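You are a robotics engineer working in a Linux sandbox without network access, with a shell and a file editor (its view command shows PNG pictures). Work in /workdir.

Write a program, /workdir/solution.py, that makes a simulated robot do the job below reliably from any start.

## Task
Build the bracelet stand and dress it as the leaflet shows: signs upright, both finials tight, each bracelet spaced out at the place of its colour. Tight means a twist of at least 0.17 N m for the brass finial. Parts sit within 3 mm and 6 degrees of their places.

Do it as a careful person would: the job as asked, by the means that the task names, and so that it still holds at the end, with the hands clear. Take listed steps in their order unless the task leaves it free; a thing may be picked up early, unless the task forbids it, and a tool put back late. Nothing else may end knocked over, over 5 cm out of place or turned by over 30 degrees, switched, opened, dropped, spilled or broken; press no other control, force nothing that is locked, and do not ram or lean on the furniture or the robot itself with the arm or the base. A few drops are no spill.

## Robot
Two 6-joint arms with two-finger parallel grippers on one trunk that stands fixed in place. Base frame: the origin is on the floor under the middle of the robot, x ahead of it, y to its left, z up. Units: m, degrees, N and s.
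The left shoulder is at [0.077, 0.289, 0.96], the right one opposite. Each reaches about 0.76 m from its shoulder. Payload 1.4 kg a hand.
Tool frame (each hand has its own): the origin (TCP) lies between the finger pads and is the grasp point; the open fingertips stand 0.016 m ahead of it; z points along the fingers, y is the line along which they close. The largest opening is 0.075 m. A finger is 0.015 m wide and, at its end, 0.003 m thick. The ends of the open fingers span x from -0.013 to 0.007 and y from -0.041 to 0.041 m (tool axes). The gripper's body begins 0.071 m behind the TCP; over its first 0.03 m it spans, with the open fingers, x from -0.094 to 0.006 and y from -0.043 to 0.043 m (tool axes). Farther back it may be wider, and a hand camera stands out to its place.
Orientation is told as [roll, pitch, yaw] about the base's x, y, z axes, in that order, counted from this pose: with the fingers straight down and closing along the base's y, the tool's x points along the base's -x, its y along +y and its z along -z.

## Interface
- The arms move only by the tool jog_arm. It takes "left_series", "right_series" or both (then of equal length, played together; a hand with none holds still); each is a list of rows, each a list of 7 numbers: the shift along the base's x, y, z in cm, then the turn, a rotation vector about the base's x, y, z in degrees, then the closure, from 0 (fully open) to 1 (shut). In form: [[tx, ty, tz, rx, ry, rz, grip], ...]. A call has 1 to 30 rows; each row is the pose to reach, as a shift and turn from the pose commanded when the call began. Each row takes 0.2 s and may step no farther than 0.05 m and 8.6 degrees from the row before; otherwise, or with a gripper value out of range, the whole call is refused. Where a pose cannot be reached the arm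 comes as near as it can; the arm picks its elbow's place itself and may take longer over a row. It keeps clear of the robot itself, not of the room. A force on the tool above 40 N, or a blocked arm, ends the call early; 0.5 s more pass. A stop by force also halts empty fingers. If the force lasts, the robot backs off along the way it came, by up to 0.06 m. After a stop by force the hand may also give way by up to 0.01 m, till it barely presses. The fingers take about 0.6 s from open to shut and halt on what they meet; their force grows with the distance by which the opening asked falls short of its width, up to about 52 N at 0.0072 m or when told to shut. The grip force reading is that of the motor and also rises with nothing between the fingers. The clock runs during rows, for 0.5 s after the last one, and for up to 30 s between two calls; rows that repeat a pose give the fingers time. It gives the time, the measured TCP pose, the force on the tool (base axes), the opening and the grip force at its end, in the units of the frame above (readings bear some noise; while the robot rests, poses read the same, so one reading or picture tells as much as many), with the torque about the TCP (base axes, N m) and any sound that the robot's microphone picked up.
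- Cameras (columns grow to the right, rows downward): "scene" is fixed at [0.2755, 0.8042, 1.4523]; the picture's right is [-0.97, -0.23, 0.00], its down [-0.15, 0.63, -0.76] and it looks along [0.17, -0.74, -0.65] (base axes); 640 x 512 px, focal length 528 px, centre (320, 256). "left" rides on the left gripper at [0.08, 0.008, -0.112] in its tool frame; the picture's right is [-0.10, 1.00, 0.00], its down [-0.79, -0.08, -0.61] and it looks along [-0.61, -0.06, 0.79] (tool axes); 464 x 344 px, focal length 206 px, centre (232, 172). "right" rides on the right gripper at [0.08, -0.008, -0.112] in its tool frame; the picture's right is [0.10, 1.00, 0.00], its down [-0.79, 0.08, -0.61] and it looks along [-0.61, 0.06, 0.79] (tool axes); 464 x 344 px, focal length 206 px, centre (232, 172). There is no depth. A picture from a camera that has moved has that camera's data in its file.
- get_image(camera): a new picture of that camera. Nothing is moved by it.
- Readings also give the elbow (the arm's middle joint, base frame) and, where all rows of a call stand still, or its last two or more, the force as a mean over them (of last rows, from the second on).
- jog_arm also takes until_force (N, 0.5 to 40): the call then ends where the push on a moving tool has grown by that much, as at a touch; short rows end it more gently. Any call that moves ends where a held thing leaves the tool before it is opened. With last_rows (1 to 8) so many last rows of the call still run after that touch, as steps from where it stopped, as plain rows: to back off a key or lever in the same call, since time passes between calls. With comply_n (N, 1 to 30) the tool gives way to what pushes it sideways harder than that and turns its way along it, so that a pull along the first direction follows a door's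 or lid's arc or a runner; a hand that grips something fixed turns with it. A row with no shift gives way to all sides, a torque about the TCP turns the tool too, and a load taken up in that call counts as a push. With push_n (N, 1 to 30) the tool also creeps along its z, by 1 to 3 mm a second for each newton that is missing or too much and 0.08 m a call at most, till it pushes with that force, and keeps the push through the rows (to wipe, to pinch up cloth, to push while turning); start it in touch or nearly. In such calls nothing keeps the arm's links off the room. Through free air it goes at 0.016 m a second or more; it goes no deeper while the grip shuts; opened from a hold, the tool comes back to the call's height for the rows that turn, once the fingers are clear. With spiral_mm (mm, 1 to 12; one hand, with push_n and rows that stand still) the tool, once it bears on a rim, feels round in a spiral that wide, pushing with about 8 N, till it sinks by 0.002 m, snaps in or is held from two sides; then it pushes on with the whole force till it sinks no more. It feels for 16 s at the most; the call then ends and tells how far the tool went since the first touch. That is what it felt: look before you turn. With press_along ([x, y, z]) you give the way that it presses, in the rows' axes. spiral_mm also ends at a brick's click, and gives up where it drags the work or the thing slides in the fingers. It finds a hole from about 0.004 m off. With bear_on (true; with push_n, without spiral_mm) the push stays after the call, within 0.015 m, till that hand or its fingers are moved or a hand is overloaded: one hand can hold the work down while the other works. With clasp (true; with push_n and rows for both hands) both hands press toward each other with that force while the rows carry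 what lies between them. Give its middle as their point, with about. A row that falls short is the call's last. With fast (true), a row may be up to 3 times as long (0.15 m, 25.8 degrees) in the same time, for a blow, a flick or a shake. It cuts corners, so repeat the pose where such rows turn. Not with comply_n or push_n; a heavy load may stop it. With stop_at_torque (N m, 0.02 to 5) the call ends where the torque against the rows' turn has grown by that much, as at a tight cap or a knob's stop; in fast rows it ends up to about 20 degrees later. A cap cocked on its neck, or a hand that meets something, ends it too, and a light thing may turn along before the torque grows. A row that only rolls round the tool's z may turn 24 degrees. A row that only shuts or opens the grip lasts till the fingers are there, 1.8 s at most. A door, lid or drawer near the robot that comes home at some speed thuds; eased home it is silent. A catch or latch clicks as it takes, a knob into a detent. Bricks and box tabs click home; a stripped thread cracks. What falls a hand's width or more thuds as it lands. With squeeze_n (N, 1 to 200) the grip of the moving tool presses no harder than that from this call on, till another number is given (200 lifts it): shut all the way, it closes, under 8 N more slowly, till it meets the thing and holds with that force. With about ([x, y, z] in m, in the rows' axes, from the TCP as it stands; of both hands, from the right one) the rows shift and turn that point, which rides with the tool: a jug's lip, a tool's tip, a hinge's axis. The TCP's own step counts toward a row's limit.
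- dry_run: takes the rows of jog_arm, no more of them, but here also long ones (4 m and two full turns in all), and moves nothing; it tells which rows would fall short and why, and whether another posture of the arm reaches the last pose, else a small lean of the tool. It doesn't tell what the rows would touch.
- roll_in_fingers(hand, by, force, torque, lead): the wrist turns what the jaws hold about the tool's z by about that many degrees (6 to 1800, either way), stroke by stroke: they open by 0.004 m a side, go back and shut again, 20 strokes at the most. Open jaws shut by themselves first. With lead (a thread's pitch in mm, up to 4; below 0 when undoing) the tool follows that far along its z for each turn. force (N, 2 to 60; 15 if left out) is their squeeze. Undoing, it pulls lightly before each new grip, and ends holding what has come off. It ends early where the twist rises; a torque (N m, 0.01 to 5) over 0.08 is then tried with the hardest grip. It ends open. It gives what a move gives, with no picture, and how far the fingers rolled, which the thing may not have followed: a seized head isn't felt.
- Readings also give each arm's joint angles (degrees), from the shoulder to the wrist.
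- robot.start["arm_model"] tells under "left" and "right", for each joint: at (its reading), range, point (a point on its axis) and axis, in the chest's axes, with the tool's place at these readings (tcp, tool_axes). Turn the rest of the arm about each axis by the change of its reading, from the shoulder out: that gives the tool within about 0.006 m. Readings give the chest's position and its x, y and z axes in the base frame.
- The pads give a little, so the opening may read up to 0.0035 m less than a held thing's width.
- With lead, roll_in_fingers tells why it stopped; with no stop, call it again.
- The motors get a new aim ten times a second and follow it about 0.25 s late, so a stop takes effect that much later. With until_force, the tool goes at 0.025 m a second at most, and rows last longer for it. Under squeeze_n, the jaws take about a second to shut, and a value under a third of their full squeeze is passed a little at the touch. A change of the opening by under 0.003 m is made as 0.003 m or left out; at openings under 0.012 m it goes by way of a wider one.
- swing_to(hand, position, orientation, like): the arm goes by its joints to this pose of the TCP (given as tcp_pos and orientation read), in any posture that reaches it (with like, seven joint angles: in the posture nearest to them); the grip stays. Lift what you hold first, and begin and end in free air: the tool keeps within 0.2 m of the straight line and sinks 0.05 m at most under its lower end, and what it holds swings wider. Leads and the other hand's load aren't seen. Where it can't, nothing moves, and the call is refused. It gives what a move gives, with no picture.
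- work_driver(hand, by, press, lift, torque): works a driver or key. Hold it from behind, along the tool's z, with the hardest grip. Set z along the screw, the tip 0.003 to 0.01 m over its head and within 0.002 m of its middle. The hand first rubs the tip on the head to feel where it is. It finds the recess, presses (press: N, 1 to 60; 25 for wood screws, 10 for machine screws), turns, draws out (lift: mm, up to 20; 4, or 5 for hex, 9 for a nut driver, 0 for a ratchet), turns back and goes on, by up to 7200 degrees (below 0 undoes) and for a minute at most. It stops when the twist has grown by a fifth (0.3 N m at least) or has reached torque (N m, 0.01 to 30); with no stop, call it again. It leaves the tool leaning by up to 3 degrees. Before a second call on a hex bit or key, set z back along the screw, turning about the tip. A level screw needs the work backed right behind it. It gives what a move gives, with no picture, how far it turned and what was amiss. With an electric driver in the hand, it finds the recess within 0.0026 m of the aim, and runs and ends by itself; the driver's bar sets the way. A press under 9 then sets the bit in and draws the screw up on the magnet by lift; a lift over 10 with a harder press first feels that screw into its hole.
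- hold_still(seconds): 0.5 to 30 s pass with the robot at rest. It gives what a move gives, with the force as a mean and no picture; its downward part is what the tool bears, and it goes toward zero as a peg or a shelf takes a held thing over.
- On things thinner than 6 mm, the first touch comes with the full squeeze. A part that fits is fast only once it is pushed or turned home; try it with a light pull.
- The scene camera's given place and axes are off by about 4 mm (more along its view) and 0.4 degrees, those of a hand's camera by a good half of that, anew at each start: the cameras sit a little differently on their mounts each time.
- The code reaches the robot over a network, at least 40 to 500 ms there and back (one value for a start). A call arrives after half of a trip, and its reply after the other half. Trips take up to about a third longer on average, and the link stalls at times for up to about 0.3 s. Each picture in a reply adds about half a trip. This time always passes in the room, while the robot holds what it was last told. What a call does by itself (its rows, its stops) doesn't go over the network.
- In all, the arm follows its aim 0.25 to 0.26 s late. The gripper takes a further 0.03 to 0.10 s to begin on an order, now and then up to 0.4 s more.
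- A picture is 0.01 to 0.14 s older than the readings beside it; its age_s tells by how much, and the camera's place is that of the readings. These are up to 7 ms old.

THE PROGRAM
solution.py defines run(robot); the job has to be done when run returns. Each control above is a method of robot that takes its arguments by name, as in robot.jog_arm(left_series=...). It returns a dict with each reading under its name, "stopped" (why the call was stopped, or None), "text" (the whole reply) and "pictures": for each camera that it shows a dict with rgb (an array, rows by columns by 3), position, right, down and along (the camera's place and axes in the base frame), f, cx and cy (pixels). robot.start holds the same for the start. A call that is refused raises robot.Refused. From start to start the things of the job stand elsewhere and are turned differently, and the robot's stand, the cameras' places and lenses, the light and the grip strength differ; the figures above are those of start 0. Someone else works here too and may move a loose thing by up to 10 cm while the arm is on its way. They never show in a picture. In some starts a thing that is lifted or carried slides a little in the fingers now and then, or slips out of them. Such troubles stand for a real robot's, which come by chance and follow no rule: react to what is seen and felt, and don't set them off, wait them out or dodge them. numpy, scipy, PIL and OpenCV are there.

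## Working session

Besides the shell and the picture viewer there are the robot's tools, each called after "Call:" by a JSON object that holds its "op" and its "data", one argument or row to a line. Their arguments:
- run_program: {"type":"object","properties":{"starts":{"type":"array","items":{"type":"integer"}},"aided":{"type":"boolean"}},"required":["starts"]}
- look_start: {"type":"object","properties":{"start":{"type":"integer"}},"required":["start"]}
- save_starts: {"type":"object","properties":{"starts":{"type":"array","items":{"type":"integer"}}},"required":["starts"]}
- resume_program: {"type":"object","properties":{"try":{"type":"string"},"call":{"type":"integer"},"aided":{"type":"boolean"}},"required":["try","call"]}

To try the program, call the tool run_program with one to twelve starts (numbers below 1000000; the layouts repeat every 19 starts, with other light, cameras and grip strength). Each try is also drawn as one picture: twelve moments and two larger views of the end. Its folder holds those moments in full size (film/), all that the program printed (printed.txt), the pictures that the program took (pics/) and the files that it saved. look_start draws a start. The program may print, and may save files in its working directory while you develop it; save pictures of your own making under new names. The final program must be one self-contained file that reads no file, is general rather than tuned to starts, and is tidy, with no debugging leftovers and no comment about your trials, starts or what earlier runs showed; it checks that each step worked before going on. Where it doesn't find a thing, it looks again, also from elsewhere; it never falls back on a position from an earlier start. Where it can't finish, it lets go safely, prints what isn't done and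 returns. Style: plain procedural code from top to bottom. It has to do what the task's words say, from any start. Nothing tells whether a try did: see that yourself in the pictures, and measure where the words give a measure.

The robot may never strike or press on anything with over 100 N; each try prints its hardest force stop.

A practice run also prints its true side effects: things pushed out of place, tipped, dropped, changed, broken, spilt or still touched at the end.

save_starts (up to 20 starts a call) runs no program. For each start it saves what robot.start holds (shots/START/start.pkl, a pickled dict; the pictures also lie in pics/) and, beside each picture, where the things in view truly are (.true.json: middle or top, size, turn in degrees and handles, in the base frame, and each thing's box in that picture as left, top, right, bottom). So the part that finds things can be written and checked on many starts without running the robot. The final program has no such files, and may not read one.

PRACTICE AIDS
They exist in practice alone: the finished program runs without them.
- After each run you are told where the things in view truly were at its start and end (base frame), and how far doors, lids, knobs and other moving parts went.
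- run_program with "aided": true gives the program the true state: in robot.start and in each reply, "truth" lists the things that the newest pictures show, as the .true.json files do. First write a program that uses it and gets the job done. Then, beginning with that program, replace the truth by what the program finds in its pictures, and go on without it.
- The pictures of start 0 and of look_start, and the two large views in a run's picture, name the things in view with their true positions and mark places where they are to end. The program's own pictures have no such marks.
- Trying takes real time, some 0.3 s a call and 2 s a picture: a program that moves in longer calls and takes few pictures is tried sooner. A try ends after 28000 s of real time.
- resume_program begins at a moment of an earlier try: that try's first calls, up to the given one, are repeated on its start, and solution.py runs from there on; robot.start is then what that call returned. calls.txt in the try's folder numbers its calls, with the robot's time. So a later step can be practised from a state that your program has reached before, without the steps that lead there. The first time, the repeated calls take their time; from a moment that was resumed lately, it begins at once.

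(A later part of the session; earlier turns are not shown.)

```bash
sed -n 900,1400p /tmp/final1.py
```

```text
    """The base's pose in the camera by one picture alone, or None if that isn't clear."""
    view = view_of(picture, eye_of(picture))
    T, share, count, information = refine(kind, T, [view], [10, 10, 10, 3, 3, 3], reach, view["eye"])
    if share < 0.8 or count < 60:
        return None
    noise = np.diag(np.repeat([0.0003, np.radians(0.06)], 3) ** 2) * (1 if kind == "base" else 25)
    weight = np.linalg.cholesky(np.linalg.inv(np.linalg.inv(information + np.eye(6)) + noise)).T
    return picture["q"], picture["way"], inv(view["eye"]) @ T, weight


def fit_errors(sightings, base):
    """Fit the arms' errors and the base's pose to the sightings of each hand. Gives the pose and each one's misfit."""
    stacks = {hand: [np.array(part) for part in zip(*found)] for hand, found in sightings.items()}
    errors_in = lambda z: zip(stacks, ERROR_MEAN + ERROR_SPREAD * z[3:].reshape(-1, 6, 6))
    base_in = lambda z: base @ nudge(np.array([z[0], z[1], 0, 0, 0, z[2]]))

    def misfits(z):
        rows = []
        for hand, errors in errors_in(z):
            q, way, seen, weight = stacks[hand]
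            off = seen @ inv(base_in(z)) @ true_tool(hand, q, way, errors) @ camera_on(hand, errors)
            rows.append(np.einsum("nij,nj->ni", weight, np.c_[off[:, :3, 3], np.radians(turn_of(off))]))
        return np.vstack(rows)

    def eased(z):
        rows = misfits(z)
        return np.r_[(rows / (1 + (rows ** 2).sum(1, keepdims=True) / 25) ** 0.35).ravel(), z[3:]]

    start = [(ARMS[hand]["errors"] - ERROR_MEAN).ravel() / np.maximum(ERROR_SPREAD.ravel(), 1e-6) for hand in stacks]
    z = least_squares(eased, np.concatenate([np.zeros(3)] + start), ftol=1e-3, max_nfev=30).x
    for hand, errors in errors_in(z):
        ARMS[hand]["errors"] = errors
    return base_in(z), np.linalg.norm(misfits(z), axis=1)


def calibrate(pictures, base, rounds=(("base", 5), ("base", 3))):
    """Improve the errors of the arms that took these pictures. Gives the base's pose, or None if they don't agree on one."""
    for kind, reach in rounds:
        found = {}
        for picture in pictures:
            found.setdefault(picture["hand"], []).extend(filter(None, [sighting(picture, kind, base, reach)]))
        if min(map(len, found.values())) < 4:
            return None
        base, misfits = fit_errors(found, pose(rot([0, 0, yaw_of(base)]), np.r_[base[:2, 3], TABLE_Z + 0.028]))
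    return base if np.median(misfits) < 5 else None


def first_calibration(hand, pictures):
    """The same for an arm of which nothing is known yet."""
    base = rough_errors(hand, pictures)
    if base is None or (base := calibrate(pictures, base, (("slab", 8), ("slab", 5)))) is None:
        return None
    views = best_views([view_of(picture, eye_of(picture)) for picture in pictures], base, 8)
    fits = [settle_on("base", base @ spin(z=yaw), views, [2, 2, 0, 0, 0, 1]) for yaw in (0, 90, 180, 270)]
    return calibrate(pictures, max(fits, key=lambda fit: fit[1])[0])


# ---------------------------------------------------------------- room to move

RANDOM = np.random.default_rng(3)
THINGS = {"trunk": {"kind": "trunk", "pose": np.eye(4), "state": "fixed"}}
# A finger row by row: tool z, the x where it begins, and its thickness (mm).
FINGER = [(16, -9, 3), (8, -14, 4.5), (0, -19, 6), (-10, -26, 8), (-20, -37, 11), (-30, -49, 15), (-40, -69, 19), (-48, -92, 22)]
FINGER_POINTS = np.array([[x, y, z, 0] for z, low, thick in FINGER for x in np.linspace(low, 6, 3 - low // 40) for y in (0, thick)]) / 1000
BODY_BALLS = np.array([[x, y, -86, 15] for x in (-79, -56, -32, -9) for y in (-28, 0, 28)]
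                      + [[x, y, z, 0] for x in (-94, 6) for y in (-43, -21, 0, 21, 43) for z in (-71, -101)]
                      + [[-44, 0, z, 34] for z in (-115, -140, -166)] + [[x, 0, -122, 10] for x in (10, 30, 50)]) / 1000


def arm_balls(hand, q, width):
    """Centres (..., n, 3) and radii of balls that cover an arm from the elbow to the fingertips,
    and the centres of the hand's balls as the robot itself reckons them."""
    elbow, knuckle, wrist, tool = chain(hand, q + ARMS[hand]["errors"][0])
    finger = FINGER_POINTS + [0, width / 2, 0, 0]
    own = np.vstack([finger, finger * [1, -1, 1, 1], BODY_BALLS, [0.085, 0.008 * SIDE[hand], -0.119, 0.02]])
    forearm = np.stack([elbow + part * (knuckle - elbow) for part in (0, 0.25, 0.5, 0.75, 1)], -2)
    centres = np.concatenate([put(true_tool(hand, q), own[:, :3]), put(wrist, [[-0.045, 0, 0], [0, 0, -0.037]]), forearm], -2)
    return centres, np.r_[own[:, 3], 0.04, 0.04, 0.06, 0.06, 0.055, 0.05, 0.05], put(forward(hand, q), own[:, :3])


def room_round(points, radii, skip=(), close=()):
    """The least distance from each set of points (..., n, 3) to the table and the things, up to 0.04 m.
    The things named as close are meant to be come near, so their distance counts for more."""
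    flat, radii = points.reshape(-1, 3), np.broadcast_to(radii, points.shape[:-1]).ravel()
    room = np.full(len(flat), 0.04)
    if "table" not in skip:
        room = np.minimum(room, (flat[:, 2] - radii - TABLE_Z) * (8 if "table" in close else 1))
    for name, thing in THINGS.items():
        if name not in skip and thing["state"] != "held":
            frames, halves, middles = SHAPES[thing["kind"]]["solids"]
            near = np.linalg.norm(flat - thing["pose"][:3, 3], axis=1) - radii < SHAPES[thing["kind"]]["radius"] + 0.04
            if near.any():
                apart = distance_to((thing["pose"] @ frames, halves, middles), flat[near]) - radii[near]
                room[near] = np.minimum(room[near], apart * (8 if name in close else 1))
    return room.reshape(points.shape[:-1]).min(-1, initial=0.04)


def arm_room(hand, q, width, skip=(), close=()):
    """The same for an arm, which also has to keep off both shoulders and the robot's guard round its trunk."""
    centres, radii, reckoned = arm_balls(hand, q, width)
    guard = distance_to(SHAPES["guard"]["solids"], reckoned.reshape(-1, 3)).reshape(reckoned.shape[:-1]) - radii[:-7] - 0.008
    other = np.linalg.norm(centres - shoulder(OTHER[hand]), axis=-1) - radii - 0.11
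    own = np.linalg.norm(centres[..., :-5, :] - shoulder(hand), axis=-1) - radii[:-5] - 0.075
    return np.min([room_round(centres, radii, skip, close), other.min(-1), own.min(-1), guard.min(-1)], 0)


def thing_room(kind, poses, skip=(), close=()):
    """The same for a thing at these poses."""
    form = SHAPES[kind]
    return room_round(put(poses, np.vstack([form["edges"][:90, :3], form["skin"][:40, :3]])), 0.0, skip, close)


def load_room(hand, q):
    """The room round an arm as it now grips, with what it holds."""
    arm = ARMS[hand]
    room = arm_room(hand, q, max(arm["width"], FULL_OPEN * (1 - arm["grip"])))
    return np.minimum(room, thing_room(THINGS[arm["held"]]["kind"], true_tool(hand, q) @ arm["hold"])) if arm["held"] else room


def strain(q):
    """How awkward a posture is; infinite if it is out of range."""
    margin = np.minimum(q - JOINT_RANGE[:, 0], JOINT_RANGE[:, 1] - q) - LEAST_BEND - [0, 0, 0, 0, 10, 0]
    cost = (np.maximum(1 - margin / 20, 0) ** 2).sum(-1) + (((q - [0, 30, 80, 40, 90, 0]) / [150, 150, 150, 200, 120, 250]) ** 2).sum(-1)
    return np.where((margin > 2.5).all(-1), cost, np.inf)


def is_free(hand, a, b, ends, wanted):
    """Whether the straight way between two postures has the wanted room, of which less is asked near the route's ends."""
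    q = np.linspace(a, b, int(np.abs(b - a).max() / 1.5) + 2)
    asked = np.min([room - 0.003 + 0.002 * np.maximum(np.abs(q - end).max(1) - 3, 0) for end, room in ends], 0)
    return all((load_room(hand, q[k::4]) > np.minimum(asked[k::4], wanted)).all() for k in range(min(4, len(q))))


def shortest_free(hand, nodes, ends, wanted):
    """The shortest free way from the first of these postures to the second by way of the others, or None."""
    lengths = np.linalg.norm((nodes[:, None] - nodes) * [1, 1, 1, 0.6, 0.6, 0.3], axis=-1) + 8
    free = set()
    for _ in range(300):
        before = dijkstra(lengths, indices=1, directed=False, return_predecessors=True)[1]
        if before[0] < 0:
            break
        way = [0]
        while way[-1] != 1:
            way.append(before[way[-1]])
        for i, j in zip(way, way[1:]):
            if (i, j) not in free and not is_free(hand, nodes[i], nodes[j], ends, wanted):
                lengths[i, j] = lengths[j, i] = np.inf
                break
            free.add((i, j))
        else:
            return list(nodes[way[1:]])
    return None


def roomy(hand, poses, wanted):
    """The postures for those of these tool poses that the arm reaches with the wanted room."""
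    q = joints_for(hand, poses)
    q = q[np.isfinite(strain(q))]
    return q[load_room(hand, q) > wanted]


def route(hand, start, goal, wanted):
    """Postures by which the arm gets from one posture to another with the wanted room; None if there are none.
    Ways that go up or back from both ends are tried first, then detours, and last ways high over everything."""
    ends = [(q, load_room(hand, q)) for q in (start, goal)]
    if is_free(hand, start, goal, ends, wanted):
        return [goal]
    exits = [moved(T, length * unit(way)) for T in true_tool(hand, np.array([start, goal])) for length in (0.03, 0.07, 0.12, 0.18, 0.25)
             for way in (AXES[2], -T[:3, 2], AXES[2] + 0.6 * unit((shoulder(hand) - T[:3, 3]) * [1, 1, 0]))]
    nodes = np.vstack([start, goal, roomy(hand, np.array(exits), 0.0)])
    first, second = RANDOM.choice(nodes, (2, 600))
    tools = true_tool(hand, first + RANDOM.random((600, 1)) * (second - first))
    steps = (RANDOM.normal(size=(600, 6)) * [50, 50, 60, 12, 12, 15] + [-20, 0, 50, 0, 0, 0]) * RANDOM.uniform(0.1, 1.6, (600, 1))
    detours = roomy(hand, pose(rot(steps[:, 3:]) @ tools[:, :3, :3], tools[:, :3, 3] + steps[:, :3] / 1000), wanted + 0.003)
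    high = roomy(hand, np.array([moved(downward(SIDE[hand] * heading, tilt), shoulder(hand) + rot(SIDE[hand] * heading * AXES[2]) @ [reach, 0, 0.12])
                                 for heading in range(-75, 51, 25) for reach, tilt in ((0.26, 25), (0.42, 40))]), wanted)
    for more in (detours[:0], detours[:25], high, np.vstack([high, detours[25:100]])):
        if corners := shortest_free(hand, np.vstack([nodes, more]), ends, wanted):
            return corners
    return None


# ---------------------------------------------------------------- moving the arms

STIFFNESS = np.array([80, 80, 80, 10, 10, 10.0])
TOOL_FLIP = np.diag([-1.0, 1, -1])


def mishaps(robot):
    """The errors after which a step is tried again; a LookupError ends the job."""
    return RuntimeError, ValueError, robot.Refused


def note(reply):
    """Keep both arms' readings, and the way in which each joint last moved."""
    for hand, arm in ARMS.items():
        R = Rotation.from_euler("xyz", reply[hand + "_orientation"], degrees=True).as_matrix() @ TOOL_FLIP
        q = inverse(hand, pose(R, reply[hand + "_tcp_pos"]))
        step = q - arm.get("q", q)
        arm["way"] = np.where(np.abs(step) > 0.15, np.sign(step), arm.get("way", 0.0))
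        arm["q"], arm["width"], arm["twist"] = q, reply[hand + "_width"], reply[hand + "_torque"][2]


def tool_of(hand):
    return true_tool(hand, ARMS[hand]["q"], ARMS[hand]["way"])


def swing(robot, hand, q):
    """Send the arm to a posture near by, which also makes its aim known again."""
    T, now = forward(hand, q), ARMS[hand]["q"]
    angles = Rotation.from_matrix(T[:3, :3] @ TOOL_FLIP).as_euler("xyz", degrees=True)
    note(robot.swing_to(hand=hand, position=T[:3, 3].tolist(), orientation=angles.tolist(), like=np.insert(now, 2, 0).tolist()))
    ARMS[hand]["aim"] = np.array(q)


def play(robot, hand, aims, **options):
    """Give the motors these aims one after another, with rows in between where a step is too long."""
    arm, rows = ARMS[hand], []
    aims = np.clip(aims, JOINT_RANGE[:, 0] + 0.3 + LEAST_BEND, JOINT_RANGE[:, 1] - 0.3)
    for a, b in zip(np.vstack([arm["aim"], aims]), aims):
        length, angle = gap(forward(hand, a), forward(hand, b))
        rows += list(np.linspace(a, b, int(max(length / 0.04, angle / 7, np.abs(b - a).max() / 8)) + 2)[1:])
    for part in np.array_split(rows, (len(rows) + 29) // 30):
        start, tools = forward(hand, arm["aim"]), forward(hand, part)
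        series = np.c_[100 * (tools[:, :3, 3] - start[:3, 3]), turn_of(tools @ inv(start)), np.full(len(part), arm["grip"])]
        reply = robot.jog_arm(**{hand + "_series": series.tolist()}, **options)
        note(reply)
        arm["aim"] = part[-1]
        if trouble := reply["stopped"] or [reply[key] for key in reply if "out of reach" in key]:
            swing(robot, hand, arm["q"])
            raise RuntimeError(f"the {hand} arm was stopped: {trouble}")
    return reply


def lead(hand, q, way):
    """How far beyond a posture the aim has to lie for joints that move this way to get there against friction."""
    torque = weight_torque(hand, q)
    band = [0.55, 0.38, 0.46, 0.78, 0.84, 0.8] + np.abs(torque) * [0, 0.13, 0.11, 0.29, 0.6, 0]
    return way * band + [0, -0.2, 0.18, 0, 0, 0] + torque * [0, 0.003, 0.08, 0, 0.9, 0]


def bearing(hand, q, wrench, point):
    """How far beyond a posture the aim has to lie for the arm to bear with this force and torque on a point in the room."""
    force, lever = wrench[:3], point - true_tool(hand, q)[:3, 3]
    return np.degrees(jacobian(hand, q).T @ np.r_[force, wrench[3:] + np.cross(lever, force)] / STIFFNESS)


def follow(robot, hand, postures, extra=0.0):
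    """Lead the joints through these postures, one a row, and let them rest at the last."""
    path, way, ways = np.vstack([ARMS[hand]["q"], postures]), np.zeros(6), []
    for k in range(1, len(path)):
        ahead = path[min(k + 1, len(path) - 1)] - path[k - 1]
        way = np.where(np.abs(ahead) > 0.06, np.sign(ahead), way)
        ways.append(way)
    aims = path[1:] + lead(hand, path[1:], np.array(ways)) + extra
    return play(robot, hand, np.vstack([aims, aims[-1], aims[-1], aims[-1] - lead(hand, path[-1], way) + lead(hand, path[-1], 0)]))


def eased(length, angle, pace):
    """Fractions of a way, one a row, that start and end gently."""
    t = np.linspace(0, 1, int(max(length / pace, angle / (180 * pace))) + 4)[1:]
    return 6 * t ** 2 - 8 * t ** 3 + 3 * t ** 4


def glide(robot, hand, goal, pace=0.012):
    """Move the tool in a straight line to a pose."""
    start = tool_of(hand)
    way = np.sign(joints_for(hand, goal) - ARMS[hand]["q"])
    postures = joints_for(hand, blend(start, goal, eased(*gap(start, goal), pace)), way)
    if not np.isfinite(postures).all():
        raise RuntimeError(f"out of the {hand} arm's reach")
    follow(robot, hand, postures)


def travel(robot, hand, goal):
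    """Move the arm to a posture by a free way; the narrower the way, the slower."""
    start = ARMS[hand]["q"]
    if np.abs(start + lead(hand, start, 0) - ARMS[hand]["aim"]).max() > 3:
        swing(robot, hand, start)
    for wanted in (0.025, 0.012, 0.005):
        if corners := route(hand, start, goal, wanted):
            legs = [a + eased(np.abs(b - a).max() / 180, 0, 0.007 + 0.6 * wanted)[:, None] * (b - a) for a, b in zip([start] + corners, corners)]
            return follow(robot, hand, np.vstack(legs))
    raise RuntimeError(f"no free way for the {hand} arm")


def grip(robot, hand, opening, squeeze=200):
    """Set the fingers to an opening; at 0 they close on what is between them."""
    ARMS[hand]["grip"] = float(np.clip(1 - opening / FULL_OPEN, 0, 1))
    play(robot, hand, [ARMS[hand]["aim"]] * 3, squeeze_n=squeeze)


def snap(robot, hand):
    """Take a picture with a hand's camera."""
    arm = ARMS[hand]
    picture = develop(robot.get_image(camera=hand)["pictures"][hand], hand, arm["mount"], arm["width"], arm["way"])
    if "cast" in arm:
        balance(picture, eye_of(picture), arm["cast"])
    return picture


# ---------------------------------------------------------------- looking round

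# Tool poses of the left hand (mirrored for the right) from which the whole table is seen: x, y, z, heading, tilt, lean.
SURVEY = np.array([(0.25, 0.52, 1.0, 0, 2, 0), (0.25, 0.28, 1.0, 0, 2, 0), (0.25, 0.05, 1.0, 0, 4, 0), (0.42, 0.07, 1.03, 0, 22, 0),
                   (0.42, 0.32, 1.03, 0, 15, 0), (0.42, 0.55, 1.03, 0, 20, 0), (0.56, 0.42, 1.04, -15, 38, 0),
                   (0.52, 0.2, 1.03, -75, 25, -20), (0.4, 0.2, 1.03, -90, 25, -10), (0.3, 0.15, 1.03, -50, 20, 0),
                   (0.36, 0.0, 1.03, 20, 25, 20), (0.3, 0.12, 1.06, 0, 35, 0), (0.45, 0.3, 1.03, 70, 10, 20)])
# For each kind that is searched for: the merit that a find needs, and the names of its things.
STOCK = {"leaflet": (0.1, ["leaflet"]), "bar": (0.4, ["bar 1", "bar 2"]), "tall post": (0.35, ["tall post"]),
         "red sign": (0.4, ["red sign"]), "tray": (0.3, ["tray 1", "tray 2"]), "collar": (0.45, ["collar 1", "collar 2"]),
         "finial": (0.5, ["finial 1", "finial 2"]), "bracelet": (0.42, [f"bracelet {k}" for k in range(8)])}
# Finds that aren't clear enough: their share of the needed merit, the kind, the way it lies and the pose.
LEADS = []
REST_POSE = (0.17, 0.52, 1.05, 55, 10, 0)
OUTLOOKS = np.array([downward(heading, tilt, lean) for heading in range(-135, 136, 15) for tilt in range(-15, 61, 15) for lean in (-25, 0, 25)])


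def posture(hand, x, y, z, heading, tilt, lean):
    s = SIDE[hand]
    return inverse(hand, moved(downward(s * heading, tilt, s * lean), [x, s * y, z]))


def make_way(robot, hand):
    """Send the other arm to its resting place."""
    rest = posture(OTHER[hand], *REST_POSE)
    if np.abs(ARMS[OTHER[hand]]["q"] - rest).max() > 5:
        travel(robot, OTHER[hand], rest)


def approach(robot, hand, opening, T):
    """Bring the empty hand to a pose with its fingers at an opening, which is set where nothing is in their way."""
    make_way(robot, hand)
    rooms = [arm_room(hand, ARMS[hand]["q"], width) for width in np.linspace(ARMS[hand]["width"], opening, 8)]
    if min(rooms) < min(0.012, rooms[0] - 0.002):
        make_way(robot, OTHER[hand])
    grip(robot, hand, opening)
    travel(robot, hand, joints_for(hand, T))


def covers(*without):
    return [(thing["kind"], thing["pose"]) for name, thing in THINGS.items()
            if name not in without and thing["state"] not in ("held", "guessed")]


def look_at(robot, hand, point, distance, earlier=(), without=(), across=(0, 0, 0)):
    """A view of a point from about that far, across a given axis and from another side than the earlier views;
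    None if there is no such place."""
    camera = camera_on(hand)
    sight = put(camera, [[0, -0.35 * distance, 0.94 * distance]])
    tools = moved(OUTLOOKS, point - put(OUTLOOKS, sight)[:, 0])
    q, eyes = joints_for(hand, tools), (tools @ camera)[:, :3, 3]
    sides = unit(eyes - point)
    cost = strain(q) + np.abs(q - ARMS[hand]["q"]).max(1) / 120 + 2 * (sides[:, 2] - 0.85) ** 2 + 12 * (sides @ across) ** 4
    for view in earlier:
        cost = cost + 3 * np.exp(-((sides - unit(view["eye"][:3, 3] - point)) ** 2).sum(1) / 0.25)
    unseen = [name for name, thing in THINGS.items() if name in without or thing["state"] == "guessed"]
    for k in np.argsort(cost)[:min(120, np.isfinite(cost).sum())]:
        line = np.linspace(eyes[k], point + 0.05 * sides[k], 20)
        if load_room(hand, q[k]) > 0.025 and room_round(line, 0.0, unseen) > 0.008:
            make_way(robot, hand)
            travel(robot, hand, q[k])
            picture = snap(robot, hand)
            return view_of(picture, eye_of(picture), covers(*without))
    return None


def circle(robot, hand, point, distance, count, without=()):
    """Views of a point from several sides."""
    views = []
    for _ in range(count):
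        views += filter(None, [look_at(robot, hand, point, distance, views, without)])
    return views


def nearer_hand(point):
    return "left" if point[1] > 0 else "right"


def survey(robot, hand, aside):
    """Picture the table from high up with one hand, that far aside from the usual poses, and learn its arm's errors.
    Gives the pictures and the base's pose."""
    make_way(robot, hand)
    grip(robot, hand, FULL_OPEN)
    pictures, postures = [], np.array([posture(hand, *place) for place in SURVEY + aside])
    postures = postures[np.isfinite(strain(postures))]
    for q in postures[::5]:
        travel(robot, hand, q)
        pictures.append(snap(robot, hand))
    fit_mount(hand, pictures)
    grip(robot, hand, 0.0)
    for q in postures[::-1]:
        travel(robot, hand, q)
        pictures.append(snap(robot, hand))
    base = rough_errors(hand, pictures)
    if base is not None:
        pictures += [view["picture"] for view in circle(robot, hand, base[:3, 3], 0.41, 4)]
        base = first_calibration(hand, pictures)
    if base is None:
        raise RuntimeError(f"the {hand} camera didn't show the base clearly")
    return pictures, base


def enter(name, kind, T, views, rest="upright", state="loose"):
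    THINGS[name] = {"kind": kind, "pose": T, "rest": rest, "state": state, "tried": [], "missed": []}
    for view in views:
        cover(view, kind, T)


def missing(kind):
    return [name for name in STOCK[kind][1] if name not in THINGS]


def accept(kind, found, views, extra=0.0):
    """Enter the clearest of these finds as things that were missing, and keep the doubtful ones as leads.
    Tells whether any was entered."""
    before, needed = missing(kind), STOCK[kind][0]
    for merit, rest, T in sorted(found, key=lambda entry: -entry[0]):
        if missing(kind) and merit > needed / 2 and is_vacant(kind, T):
            if merit >= needed + extra:
                enter(missing(kind)[0], kind, T, views, rest)
            else:
                LEADS.append((merit / needed, kind, rest, T))
    return missing(kind) != before


def polish(kind, first, views):
    """Search once more about a find, with more views and mostly along its length. Gives the better of the two finds."""
    size, (_, rest, T) = 1000 * np.ptp(SHAPES[kind]["edges"][:, :2], axis=0), first
    spread, near = np.r_[3 + size ** 2 / 2500, 0, 0, 0, min(500 / size.max(), 15)], best_views(views, T, 16)
    for part in (1, 1, 0.4, 0.15):
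        poses = scatter(T, part * spread, 250, pose(rot([0, 0, yaw_of(T)]), T[:3, 3]))
        T = poses[np.argmax(sum(likeness(kind, poses, near, 60)))]
    T, merit = settle_on(kind, T, best_views(views, T), [1.5, 1.5, 0.5, 0, 0, 1])
    return max(first, (merit, rest, T), key=lambda entry: entry[0] + sum(likeness(kind, entry[2][None], near))[0] / 2)


def gather(kind, views):
    if missing(kind):
        found = sorted(find(kind, views, ["upright"]), key=lambda entry: -entry[0])
        accept(kind, [polish(kind, entry, views) for entry in found[:2 * len(missing(kind)) + 1]], views)


def gather_bracelets(views):
    """Bracelets lie or stand on the table, or stand in the pockets of the trays."""
    if missing("bracelet"):
        accept("bracelet", find("bracelet", views, ["upright", "lying"], 12), views, 0.1)
    gather("tray", views)
    pockets = [THINGS[name]["pose"] @ shift(x=x / 1000, z=0.03) for name in STOCK["tray"][1] if name in THINGS for x in POCKET_X]
    while missing("bracelet") and pockets:
        found = try_poses("bracelet", "upright", np.array(pockets), np.zeros(len(pockets)), views, len(pockets))
        if not accept("bracelet", found, views):
            break


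def gather_signs(views):
    """The red sign is the easiest to see; the others stand in the rack's other slots."""
    gather("red sign", views)
    if "red sign" in THINGS and "rack" not in THINGS:
        red = THINGS["red sign"]["pose"]
        red = THINGS["red sign"]["pose"] = red @ spin(z=180 * (red[0, 0] < 0))
        slots = [red @ shift(x=0.04 * k) for k in range(-2, 3)]
        fits = {kind: [settle_on(kind, T, best_views(views, T), [1.5, 1.5, 0.5, 0, 0, 1]) for T in slots] for kind in ("cream sign", "black sign")}
        orders = [(i, j) for i in range(5) for j in range(5) if len({i, j, 2}) == 3 and np.ptp([i, j, 2]) == 2]
        i, j = max(orders, key=lambda order: fits["cream sign"][order[0]][1] + fits["black sign"][order[1]][1])
        enter("cream sign", "cream sign", fits["cream sign"][i][0], views)
        enter("black sign", "black sign", fits["black sign"][j][0], views)
        enter("rack", "rack", slots[(i + j + 2) // 3] @ shift(z=-0.022), views, state="fixed")


def gather_posts(views):
    """The tall post is the easier to see; the short one stands next to it in the holder."""
    gather("tall post", views)
    if "tall post" in THINGS and "holder" not in THINGS:
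        tall = THINGS["tall post"]["pose"]
        poses = np.array([tall @ spin(z=yaw) @ shift(y=0.06) for yaw in range(0, 360, 3)])
        T = poses[np.argmax(sum(likeness("short post", poses, best_views(views, tall @ shift(z=0.06), 12))))]
        THINGS["tall post"]["pose"] = T @ shift(y=-0.06)
        enter("short post", "short post", T, views)
        enter("holder", "holder", T @ shift(y=-0.03, z=0.009), views, state="fixed")


def gather_tall(views):
    gather("leaflet", views)
    gather_posts(views)
    gather("bar", views)
    if "leaflet" in THINGS and "holder" in THINGS:
        THINGS["unknown"]["kind"] = "low clutter"


def gather_all(views):
    gather_tall(views)
    gather_signs(views)
    gather_bracelets(views)
    gather("collar", views)
    gather("finial", views)
    for kind, rest in (("bracelet", "lying"), ("finial", "upright"), ("collar", "upright"), ("bracelet", "upright")):
        if missing(kind):
            spots = odd_spots(views)[:60 // len(yaws_for(kind, rest)) + 6]
            accept(kind, [entry for spot in spots for entry in search(kind, views, [rest], spot, 0.045)], views, 0.05)
    gather("tray", views)
```

```bash
sed -n 1400,1860p /tmp/final1.py
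```

```text
    gather("tray", views)


def follow_up(robot, views, kinds, visited, leniency):
    """Look from near by at the best leads, and then at the places where something unknown lies."""
    leads = [(middle_of(kind, T), kind, rest) for _, kind, rest, T in sorted(LEADS, key=lambda lead: -lead[0])]
    for places in (leads, [(spot, None, None) for spot in odd_spots(views)]):
        limit = len(visited) + 3
        for spot, kind, rest in places:
            fresh = all(np.linalg.norm(spot - other) > 0.03 for other in visited)
            if fresh and len(visited) < limit and any(map(missing, [kind] if kind else kinds)):
                visited.append(spot)
                near = circle(robot, nearer_hand(spot), spot, 0.24, 3) or circle(robot, nearer_hand(spot), spot, 0.4, 3)
                views += near
                if kind and near:
                    accept(kind, search(kind, views, [rest], spot, 0.03), views, -leniency)


def take_stock(robot, views, gatherer, kinds):
    """Gather things of these kinds from the views, and take more views as long as any is missing."""
    visited = []
    for leniency in (0, 0, 0, 0.06, 0.12):
        LEADS.clear()
        gatherer(views)
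        if not any(map(missing, kinds)):
            return
        follow_up(robot, views, kinds, [] if leniency else visited, leniency)
    gatherer(views)
    if unseen := [name for kind in kinds for name in missing(kind)]:
        raise RuntimeError("not found: " + ", ".join(unseen))


def start_afresh(pictures, base):
    """Forget all but the table and the base. Gives the pictures' views."""
    for name in list(THINGS)[1:]:
        del THINGS[name]
    THINGS["unknown"] = {"kind": "high clutter", "pose": shift(z=TABLE_Z), "state": "guessed"}
    views = [view_of(picture, eye_of(picture), covers()) for picture in pictures]
    if views:
        find_table(chart(views, (0.1, -0.8), (1.0, 0.8)))
        enter("base", "base", base, views)
    return views


def name_bracelets(views):
    """Give each bracelet the name of its colour."""
    rings = [THINGS.pop(name) for name in STOCK["bracelet"][1]]
    shares = [hues_of(ring["pose"], views) for ring in rings]
    for k, colour in zip(*linear_sum_assignment([list(share.values()) for share in shares], maximize=True)):
        THINGS[list(shares[k])[colour] + " bracelet"] = rings[k]


def agreed(base):
    if base is None:
        raise RuntimeError("the pictures don't agree on where the base is")
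    return base


def look_round(robot, aside):
    """Learn the arms' errors and where everything is: first from high up, then from nearer."""
    start_afresh([], None)
    (left, seen_left), (right, seen_right) = survey(robot, "left", aside), survey(robot, "right", aside)
    base = blend(seen_left, seen_right, [0.5])[0]
    for hand, seen in zip(SIDE, (seen_left, seen_right)):
        ARMS[hand]["errors"][1, :2] += 1000 * (base - seen)[:2, 3]
    base = agreed(calibrate(left + right, base, (("base", 7), ("base", 4))))
    views = start_afresh(left + right, base)
    take_stock(robot, views, gather_tall, ["leaflet", "bar", "tall post"])
    for hand in ("right", "left"):
        spots = [[TABLE[0, 0] + x, SIDE[hand] * y, TABLE_Z] for x, y in ((0.1, 0.2), (0.1, 0.33), (0.1, 0.46), (0.36, 0.45), (0.42, 0.27))]
        views += circle(robot, hand, base[:3, 3], 0.23, 6, ["base"]) + [look_at(robot, hand, np.array(spot), 0.27) for spot in spots]
    pictures = [view["picture"] for view in views if view]
    views = start_afresh(pictures, agreed(calibrate(pictures, base)))
    take_stock(robot, views, gather_all, STOCK)
    del THINGS["unknown"]
    name_bracelets(views)
    for thing in THINGS.values():
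        if thing["kind"] in HANDLING:
            set_down(thing)


def get_bearings(robot):
    """Look round, and again from other places if that doesn't show everything."""
    for aside in np.array([[0, 0, 0, 0, 0, 0], [-0.015, -0.03, 0, -8, 2, 5], [-0.01, 0.03, 0.01, 8, 0, -5]]):
        try:
            return look_round(robot, aside)
        except mishaps(robot) as trouble:
            print(trouble)
        for hand in SIDE:
            make_way(robot, hand)
    raise LookupError("the things on the table can't be made out")


# ---------------------------------------------------------------- choosing grasps

PAD = np.array([[-0.002, 0, 0.007]])
UP = np.array([0.0, 0.0, 1.0])
TILTS = range(-30, 51, 10)


def pinches(frame, x, low, tilts, width, cost=0.0):
    """Grasps from above in a frame of the thing, with the pads at x and the fingertips down to that height (mm)."""
    grasps = []
    for tilt in tilts:
        tool = downward(0, tilt)
        place = [x / 1000 - put(tool, PAD)[0, 0], 0, low / 1000 - put(tool, FINGER_POINTS[:24, :3])[:, 2].min()]
        grasps.append((frame @ moved(tool, place), width / 1000, cost + 0.3 * (tilt / 50) ** 2))
    return grasps


def from_lying(x, low, width):
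    """Grasps of a lying thing, at that place along it, with which it can also be held upright."""
    return pinches(spin(y=-90), x, low, (-35, -30), width, 0.3) + pinches(spin(y=90), -x, low, (45, 50), width, 0.3)


def along_lying(x, low, width):
    """Grasps of a lying thing by which it can be shifted or tipped."""
    return [grasp for end in (-1, 1) for grasp in pinches(spin(y=-90 * end), x * end, low, (-20, 0, 20, 35), width)]


# For each kind: the grasps (tool pose on the thing, width, cost) by which it is fitted, those by which it is only shifted,
# the turns that leave it alike, and the squeeze (N).
HANDLING = {
    **{sign: (pinches(spin(), 0, 4, TILTS, 54) + pinches(spin(), 0, 11, TILTS, 54, 0.3) + from_lying(15, -1.3, 54),
              along_lying(0, -1.3, 54) + [grasp for yaw in (90, -90) for grasp in pinches(spin(y=90) @ spin(z=yaw), 0, -1.3, (0, 25, 45), 54)],
              turns(2, 180), 200) for sign in SLOT_Y},
    **{post: (pinches(spin(), 0, shaft - 18, TILTS, 20) + from_lying(shaft - 14, -8, 20),
              along_lying(0.6 * shaft, -8, 20), turns(2, 90), 200) for post, shaft in SHAFT.items()},
    "collar": (pinches(spin(), 0, -3.3, TILTS, 40) + pinches(spin(), -12, -3.3, (45, 50), 40),
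               pinches(spin(y=-90), 0, 0, TILTS, 40) + pinches(spin(y=90), 0, 0, TILTS, 40), turns(2, 90), 200),
    "bar": (pinches(spin(), 0, -6, TILTS, 46),
            [grasp for roll in range(-40, 121, 20) for x in (-70, -34, 34, 70)
             for grasp in pinches(spin(x=roll), x, -10, (0, 25, 45), 44, abs(x) / 30)], turns(2, 180), 200),
    "finial": (pinches(spin(), 0, -9, TILTS, 24) + from_lying(2, -9, 24),
               along_lying(1, -9, 24) + pinches(spin(y=180), 0, -5, (-35, -20, 0, 20, 35, 50), 24), turns(2, 15), 200),
    "bracelet": (pinches(spin(), 0, -8, TILTS, 65) + pinches(spin(y=90), 0, -8.3, (-40, -35, -30, 0, 20, 35, 45, 50), 65),
                 [grasp for yaw in (90, -90) for grasp in pinches(shift(z=0.0305) @ spin(z=yaw), 0, -7, (-20, 0, 20), 19.5, 1)]
                 + [grasp for y in (-0.031, 0.031) for grasp in pinches(shift(y=y) @ spin(y=90), 0, -4, (-30, -15, 0, 20, 40), 6, 1)],
                 np.vstack([turns(0, 15), spin(z=180) @ turns(0, 15)]), 20),
}
# The ways in which a kind is put down on the table, if not just upright, and how unsteady each is.
PARKED = {"bracelet": {"lying": 0, "upright": 1}, "finial": {"upright": 0, "lying": 1},
          **dict.fromkeys(SHAFT, {"lying": 0, "standing": 0.5}), **dict.fromkeys(SLOT_Y, {"lying": 0})}
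HOLDERS = ["rack", "holder", "tray 1", "tray 2"]
LIFT = 0.04 * UP


def grasps_of(name, fitting=False):
    """The grasps of a thing by (hand, number); all, or only those by which it is fitted. Those that were tried cost more."""
    grasps = sum(HANDLING[THINGS[name]["kind"]][:2 - fitting], [])
    return {(hand, g): (hold, width, price + THINGS[name]["tried"].count((hand, g)) / 2)
            for hand in SIDE for g, (hold, width, price) in enumerate(grasps)}


def line(poses, step, count):
    """For each pose, poses along a straight way that begins there."""
    return moved(poses[..., None, :, :], np.linspace(0, 1, count)[:, None] * np.asarray(step)[..., None, :])


def stations(name, P, grasps, out=LIFT, spare=0.02, close=HOLDERS, give=0.0):
    """Those of the grasps by which a thing can be held at a pose and moved free by the shift out, and with which the hand
    can come or go with the fingers open by the spare width. To press, the arm is aimed lower by its give.
    Fingers that move along a bracelet's axis may drag it, which costs more.
    Gives for each its cost, the thing's pose, the empty hand's shift and the grasp."""
    thing, alike, best = THINGS[name], HANDLING[THINGS[name]["kind"]][2], {}
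    close, count = [name, "table", *close], int(np.linalg.norm(out) / 0.02) + 2
    THINGS[name] = {**thing, "pose": P, "state": "loose"}
    for (hand, g), (hold, width, price) in grasps.items():
        poses, opening = P @ alike, min(width + spare, FULL_OPEN)
        T = poses @ hold
        poses = poses[np.isfinite(strain(joints_for(hand, T))) & (T[:, 2, 2] < -0.2) & on_table(put(T, PAD)[:, 0], 0.012)]
        if len(poses):
            poses = poses[arm_room(hand, joints_for(hand, poses @ hold), opening, (), close) > 0.003]
        if len(poses) and give:
            poses = poses[arm_room(hand, joints_for(hand, moved(poses @ hold, -give * UP)), width, ["table", *THINGS]) > 0.003]
        if not len(poses):
            continue
        T = poses @ hold
        up = unit(UP - T[:, 2:3, 1] * T[:, :3, 1])
        backs = 0.07 * np.stack([-T[:, :3, 2], unit(up - T[:, :3, 2]), up], 1)
        carried, empty = joints_for(hand, line(T, out, count)), joints_for(hand, line(T[:, None], backs, 5))
        drag = 20 * np.abs(backs[..., :2] @ P[:2, 0]) * (thing["kind"] == "bracelet")
        costs = strain(carried).max(-1)[:, None] + 0.3 * strain(empty).max(-1) + drag + price
        k, b = np.unravel_index(np.argsort(costs, None)[:min(12, np.isfinite(costs).sum())], costs.shape)
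        room = np.minimum(arm_room(hand, carried[k], width, [name], close).min(-1), arm_room(hand, empty[k, b], opening, (), close).min(-1))
        totals = costs[k, b] + np.maximum(0.02 - room, 0) * 60
        if (room > 0.003).any():
            pick = np.argmin(np.where(room > 0.003, totals, np.inf))
            best[hand, g] = (totals[pick], poses[k[pick]], backs[k[pick], b[pick]], (hold, width, price))
    THINGS[name] = thing
    return best


def supports(name):
    """The holders, and whatever a thing lies on or against."""
    others = [other for other in THINGS if other != name]
    touches = lambda other: thing_room(THINGS[name]["kind"], THINGS[name]["pose"], ["table", *set(THINGS) - {other}]) < 0.003
    return HOLDERS + list(filter(touches, others))


def picks_of(name, grasps):
    """The stations at which a thing can be picked up where it is."""
    return stations(name, THINGS[name]["pose"], grasps, close=supports(name))


def stations_later(name, P, grasps, rows):
    """The stations at a pose once the whole stand is built where these plan rows end."""
    base = THINGS["base"]
    THINGS["base"] = {**base, "kind": "stand", "pose": on_plan(rows[-1])}
    found = stations(name, P, grasps)
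    THINGS["base"] = base
    return found


def cheapest(first, second):
    """The (hand, grasp) that serves best at two stations, and its cost."""
    return min([(key, first[key][0] + second[key][0]) for key in first if key in second], key=lambda entry: entry[1], default=(None, np.inf))


def usable(found):
    return {key: station[3] for key, station in found.items()}


def free_spots(name, keep_clear):
    """Poses on the table with much room round a thing, within easy reach and off the plan rows that the base will pass.
    Gives the way it lies and the pose, roughly the best first."""
    kind, spots = THINGS[name]["kind"], []
    x, y = np.meshgrid(np.arange(TABLE[0, 0] + 0.03, 0.62, 0.025), np.arange(-0.6, 0.61, 0.025))
    places = np.c_[x.ravel(), y.ravel(), np.full(x.size, TABLE_Z)]
    reach = np.hypot(places[:, 0] - shoulder("left")[0], np.abs(places[:, 1]) - shoulder("left")[1])
    for rest, unsteady in PARKED.get(kind, {"upright": 0}).items():
        resting, period = RESTS[kind][rest]
        resting = moved(resting, middle_of(kind, resting) * [-1, -1, 0] - 0.0025 * ((kind, rest) == ("bracelet", "upright")) * UP)
        for yaw in np.arange(0, max(period, 90), 15):
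            poses = moved(spin(z=yaw) @ resting, places)
            points = put(poses, SHAPES[kind]["edges"][:40, :3])
            room = np.minimum(room_round(points, 0.0, [name, "table"]), sweep_room(keep_clear, points.reshape(-1, 3)).reshape(len(poses), -1).min(1))
            costs = 100 * (0.04 - room) + 10 * np.abs(reach - 0.37) + 2 * np.linalg.norm(places - THINGS[name]["pose"][:3, 3], axis=1)
            free = (room > 0.012) & on_table(points, 0.02 + 0.04 * unsteady).all(1) & (reach > 0.22)
            spots += zip((costs + unsteady + 0.5 * np.log(RANDOM.random(len(costs))))[free], [rest] * free.sum(), poses[free])
    return [spot[1:] for spot in sorted(spots, key=lambda spot: spot[0])]


def askew(kind, P, limit):
    """Poses from which a thing drops into about this one: just above the table, and tipped by up to that many degrees."""
    axes = [axis for axis in P[:3, :3].T if abs(axis[2]) < 0.5]
    poses = [turned(P, part * limit * axis, middle_of(kind, P)) for part in (0.5, -0.5, 1, -1) for axis in axes]
    poses = [moved(T, (TABLE_Z + RANDOM.uniform(0.004, 0.014) - put(T, SHAPES[kind]["edges"][:, :3])[:, 2].min()) * UP) for T in poses]
    return [T for T in poses if middle_of(kind, T)[2] < middle_of(kind, P)[2] + 0.04]


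def plan_parking(name, picks, wanted, keep_clear):
    """A spot where a thing can be put with one of the grasps that pick it up, and be taken with one of the wanted ones.
    If need be it is let go askew, or only brought to lie in another way. Gives the (hand, grasp), the station
    at that spot and the way it then lies, which is None if it has to drop into it."""
    thing, spots = THINGS[name], free_spots(name, keep_clear)
    for limit, final, count in ((0, True, 200), (34, True, 100), (34, False, 60), (90, False, 60)):
        plans = []
        for k, (rest, P) in enumerate([spot for spot in spots if final or thing["state"] == "held" or spot[0] != thing["rest"]][:count]):
            takes = stations_later(name, P, usable(wanted), keep_clear) if final else {}
            for T in [] if final and not takes else askew(thing["kind"], P, limit) if limit else [P]:
                if puts := stations(name, T, usable(picks)):
                    key, cost = cheapest(picks, puts)
                    cost += k / 40 + gap(T, P)[1] / 20 + (cheapest(takes, wanted)[1] if final else 0)
                    plans.append((cost, key, puts[key], None if limit else rest))
                    break
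            if len(plans) == 5:
                break
        if plans:
            return min(plans, key=lambda plan: plan[0])[1:]
    raise RuntimeError("no spot to put the " + name)


# ---------------------------------------------------------------- the stand as the leaflet shows it

SOCKET_DEPTH, SLOT_DEPTH = 22, 22
# A bracelet hangs this much below the middle of its bar.
SAG = 0.0073 * UP
POSTS = list(SOCKET_X)
# Bracelets in the leaflet's order: the post whose bar they hang on, and how far to the left of it (mm).
BRACELETS = {"yellow": ("short post", -45), "teal": ("short post", 45), "purple": ("short post", -90), "orange": ("short post", 90),
             "white": ("tall post", -45), "red": ("tall post", 45), "blue": ("tall post", -90), "green": ("tall post", 90)}


def leaflet_steps():
    """The leaflet's steps, one for each part: the kind or name that is fitted, the kind that takes it, its pose on the base,
    how deep it goes in or on, and the shift (in the base's axes) that takes it well off."""
    top = {post: SHAFT[post] - SOCKET_DEPTH for post in POSTS}
    rows = [(sign, "base", [SLOT_X, SLOT_Y[sign], 27 - SLOT_DEPTH], 0, SLOT_DEPTH, 12 * UP) for sign in ("black sign", "red sign", "cream sign")]
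    rows += [(post, "base", [SOCKET_X[post], 0, -SOCKET_DEPTH], 0, SOCKET_DEPTH, 12 * UP) for post in POSTS[::-1]]
    rows += [("collar", post, [SOCKET_X[post], 0, 4.5], 0, top[post], (TENON + STUD + 10) * UP) for post in POSTS[::-1]]
    rows += [("bar", post, [SOCKET_X[post], 0, top[post] + HUB / 2], 90, TENON, (STUD + 10) * UP) for post in POSTS]
    rows += [("finial", "bar", [SOCKET_X[post], 0, top[post] + HUB + 11], 0, TENON + STUD - HUB, 10 * UP) for post in POSTS]
    rows += [(colour + " bracelet", "bar", [SOCKET_X[post], y, top[post] + HUB / 2 - 1000 * SAG[2]], 90, 0, (np.sign(y) * 150 - y) * AXES[1])
             for colour, (post, y) in BRACELETS.items()]
    posts = lambda mate, x: None if mate == "base" else POSTS[list(SOCKET_X.values()).index(x)]
    return [{"part": part, "family": part.split()[-1], "mate": mate, "post": posts(mate, place[0]), "place": moved(spin(z=yaw), np.array(place) / 1000),
             "depth": depth / 1000, "out": (depth * UP + clear) / 1000, "by": None, "passed": 0, "tries": 0, "turns": 0.0, "resisted": 0} for part, mate, place, yaw, depth, clear in rows]


# ---------------------------------------------------------------- picking up and carrying

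DOWNWARD = np.array([0.0, 0, -1, 0, 0, 0])
# The ways in which a thing may slide and turn between the pads (mm and degrees; z is down).
SLIDES = np.array([[x, 0, z, 0, turn, 0] for x in range(-9, 10, 3) for z in range(-4, 19, 2) for turn in (-32, -22, -14, -8, -4, 0, 4, 8, 14, 22, 32)])


def holding():
    return next((hand for hand, arm in ARMS.items() if arm["held"]), None)


def held_pose(hand):
    return tool_of(hand) @ ARMS[hand]["hold"]


def carry(robot, hand, P, pace=0.012):
    glide(robot, hand, P @ inv(ARMS[hand]["hold"]), pace)


def press(robot, hand, poses, wrenches, point=(0, 0, 0)):
    """Lead the held thing through poses while a point of it bears with these forces and torques."""
    postures = joints_for(hand, poses @ inv(ARMS[hand]["hold"]))
    if not np.isfinite(postures).all():
        raise RuntimeError(f"out of the {hand} arm's reach")
    follow(robot, hand, postures, np.array([bearing(hand, q, wrench, put(P, [point])[0]) for q, wrench, P in zip(postures, wrenches, poses)]))


def relax(robot, hand):
    """Stop pressing."""
    q = ARMS[hand]["q"]
    play(robot, hand, np.linspace(ARMS[hand]["aim"], q + lead(hand, q, 0), 4)[1:])


def sink(robot, hand, P, force):
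    """Lead the held thing straight down to a pose and press it there. Gives how high (m) above that it stays."""
    start = held_pose(hand)
    parts = np.r_[eased(gap(start, P)[0], 0, 0.006), 1, 1]
    press(robot, hand, blend(start, P, parts), force * np.clip(3 * parts - 2, 0.3, 1)[:, None] * DOWNWARD)
    return (held_pose(hand) - P)[2, 3]


def view_with_load(hand, picture, *without):
    """The view of a picture just taken, in which what the hand holds covers its part."""
    held = ARMS[hand]["held"]
    load = [(THINGS[held]["kind"], held_pose(hand))] if held and held not in without else []
    return view_of(picture, eye_of(picture), covers(*without) + load)


def glance(robot, hand, *without):
    return view_with_load(hand, snap(robot, hand), *without)


def see_hold(hand, picture):
    """Check how the held thing sits in the fingers, and note it if it has slid, which is mostly downward."""
    if has_lost(hand):
        raise RuntimeError("it has left the fingers")
    arm, views, down = ARMS[hand], [view_of(picture, camera_on(hand))], -tool_of(hand)[2, :3]
    kind, hold, pad = THINGS[arm["held"]]["kind"], arm["hold"], pose(rot([0, np.degrees(np.arctan2(down[0], down[2])), 0]), PAD[0])
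    costs = np.array([0.025, 0, 0.004, 0, 0.006 + 0.006 * (0.03 / SHAPES[kind]["radius"]) ** 2, 0])
    likely = np.argsort(np.abs(SLIDES) @ costs - sum(likeness(kind, pad @ nudge(SLIDES) @ inv(pad) @ hold, views, 60)))
    guesses = pad @ nudge(np.vstack([np.arange(0, 17, 4)[:, None] * np.eye(6)[2], SLIDES[likely[:4]]])) @ inv(pad) @ hold
    fits = np.array([hold] + [refine(kind, T, views, [1, 0.3, 2.5, 0.4, 1.5, 1], 4, pad)[0] for T in guesses])
    slides = inv(pad) @ fits @ inv(hold) @ pad
    slides = np.c_[1000 * slides[:, :3, 3], turn_of(slides)]
    merits = [closeness(kind, T, views) for T in fits] - np.abs(slides) @ costs - np.minimum(np.arange(len(fits)), 2) * 0.07
    best = np.argmax(merits)
    arm["hold"] = fits[best]
    if slides[best, 2] > 4 or abs(slides[best, 4]) > 6:
        arm["grasp"] = (inv(arm["hold"]), *arm["grasp"][1:])


def misses_at(name, T):
    """How often a thing was sought in vain at about this pose."""
    return sum(np.linalg.norm(place - middle_of(THINGS[name]["kind"], T)) < 0.012 for place in THINGS[name]["missed"])


def give_up_place(name):
    """Count a thing as lost from where it was taken to be."""
    thing = THINGS[name]
    thing["state"] = "guessed"
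    thing["missed"].append(middle_of(thing["kind"], thing["pose"]))


def form_of(thing):
    return "hung bracelet" if (thing["kind"], thing["state"]) == ("bracelet", "placed") else thing["kind"]


def take(robot, name, key, station, out=LIFT):
    """Pick a thing up. Tells whether that worked; if not, the thing counts as lost."""
    hand, (_, P, back, (G, width, _)) = key[0], station
    thing, arm, opening = THINGS[name], ARMS[hand], min(width + 0.02, FULL_OPEN)
    thing["tried"].append(key)
    approach(robot, hand, opening, moved(P @ G, back))
    for part in (0.4, 0.0):
        seen, merit = track(form_of(thing), P, [glance(robot, hand, name)], [2.5, 2.5, 0.7, 0.3, 0.3, 3])
        if merit < 0.18 - 0.08 * misses_at(name, P):
            break
        P = seen
        glide(robot, hand, moved(P @ G, part * back - 0.0007 * UP))
    else:
        if thing["rest"] != "upright" and (high := (tool_of(hand) - P @ G)[2, 3]) > 0.0005:
            glide(robot, hand, moved(P @ G, -(0.002 + high) * UP), 0.004)
        grip(robot, hand, 0.0, HANDLING[thing["kind"]][3])
        if abs(arm["width"] - width) < min(0.004, 0.6 * width):
            hold = pose(inv(G)[:3, :3], np.where([1, 0, 1], (inv(tool_of(hand)) @ P)[:3, 3], inv(G)[:3, 3]))
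            arm["held"], arm["hold"], arm["grasp"], thing["state"] = name, hold, station[3], "held"
            glide(robot, hand, moved(tool_of(hand), out))
            see_hold(hand, snap(robot, hand))
            return True
        grip(robot, hand, opening)
    give_up_place(name)
    glide(robot, hand, moved(P @ G, back))
    return False


def relocate(name, P, state):
    """Note the new pose of a thing, and of the parts that ride on it."""
    for rider in riders(name):
        THINGS[rider]["pose"] = P @ inv(THINGS[name]["pose"]) @ THINGS[rider]["pose"]
    THINGS[name].update(pose=P, state=state)


def let_go(robot, hand, P, back, spare, state):
    """Open the fingers on a thing that is at this pose, and draw them back."""
    arm = ARMS[hand]
    relax(robot, hand)
    relocate(arm["held"], P, state)
    arm["held"] = None
    grip(robot, hand, arm["width"] + spare)
    glide(robot, hand, moved(tool_of(hand), back))


def hook_for(name, way):
    """Where shut fingertips go to push a thing this way: into it if it lies open, else behind it."""
    thing = THINGS[name]
    points, middle = put(thing["pose"], SHAPES[thing["kind"]]["edges"][:, :3]), middle_of(thing["kind"], thing["pose"])
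    ahead = {("collar", "upright"): -0.003, ("bracelet", "lying"): 0.012}.get((thing["kind"], thing["rest"]), ((points - middle) @ way).min() - 0.014)
    place = middle + ahead * way
    return np.r_[place[:2], floor_at(place[None])]


def plan_push(name, step):
    """For each hand that can push a thing by a step: the cost, the hand and the tool's way down, along and up."""
    tools = np.array([downward(heading, tilt) @ spin(z=roll) for heading in range(-120, 121, 15)
                      for tilt in (-30, -15, 0, 15, 30, 45, 52, 58) for roll in (-105, -90, -45, 0, 45, 90, 105)])
    tips = put(tools, np.vstack([FINGER_POINTS[:6, :3], FINGER_POINTS[:6, :3] * [1, -1, 1]]))
    tools = moved(tools, np.c_[-tips.mean(1)[:, :2], 0.002 - tips[..., 2].min(1)])
    pull, along, plans = step + 0.012 * unit(step), [name, *riders(name)], []
    close = ["table", *set(supports(name)[len(HOLDERS):]) - set(along)]
    ways = moved(tools[:, None], hook_for(name, unit(step)) + np.array([LIFT, LIFT / 2, 0 * step, pull / 2, pull, pull + LIFT]))
    for hand in SIDE:
        q = joints_for(hand, ways)
        costs = strain(q).max(1)
        for k in np.argsort(costs)[:min(60, np.isfinite(costs).sum())]:
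            room = min(arm_room(hand, q[k, :3], 0.0, [name], close).min(), arm_room(hand, q[k, 3:], 0.0, along, close).min())
            if room > 0.004 and arm_room(hand, q[k, 2], 0.0) > -0.004:
                plans.append((costs[k] + 60 * max(0.015 - room, 0), hand, ways[k]))
                break
    return plans
```

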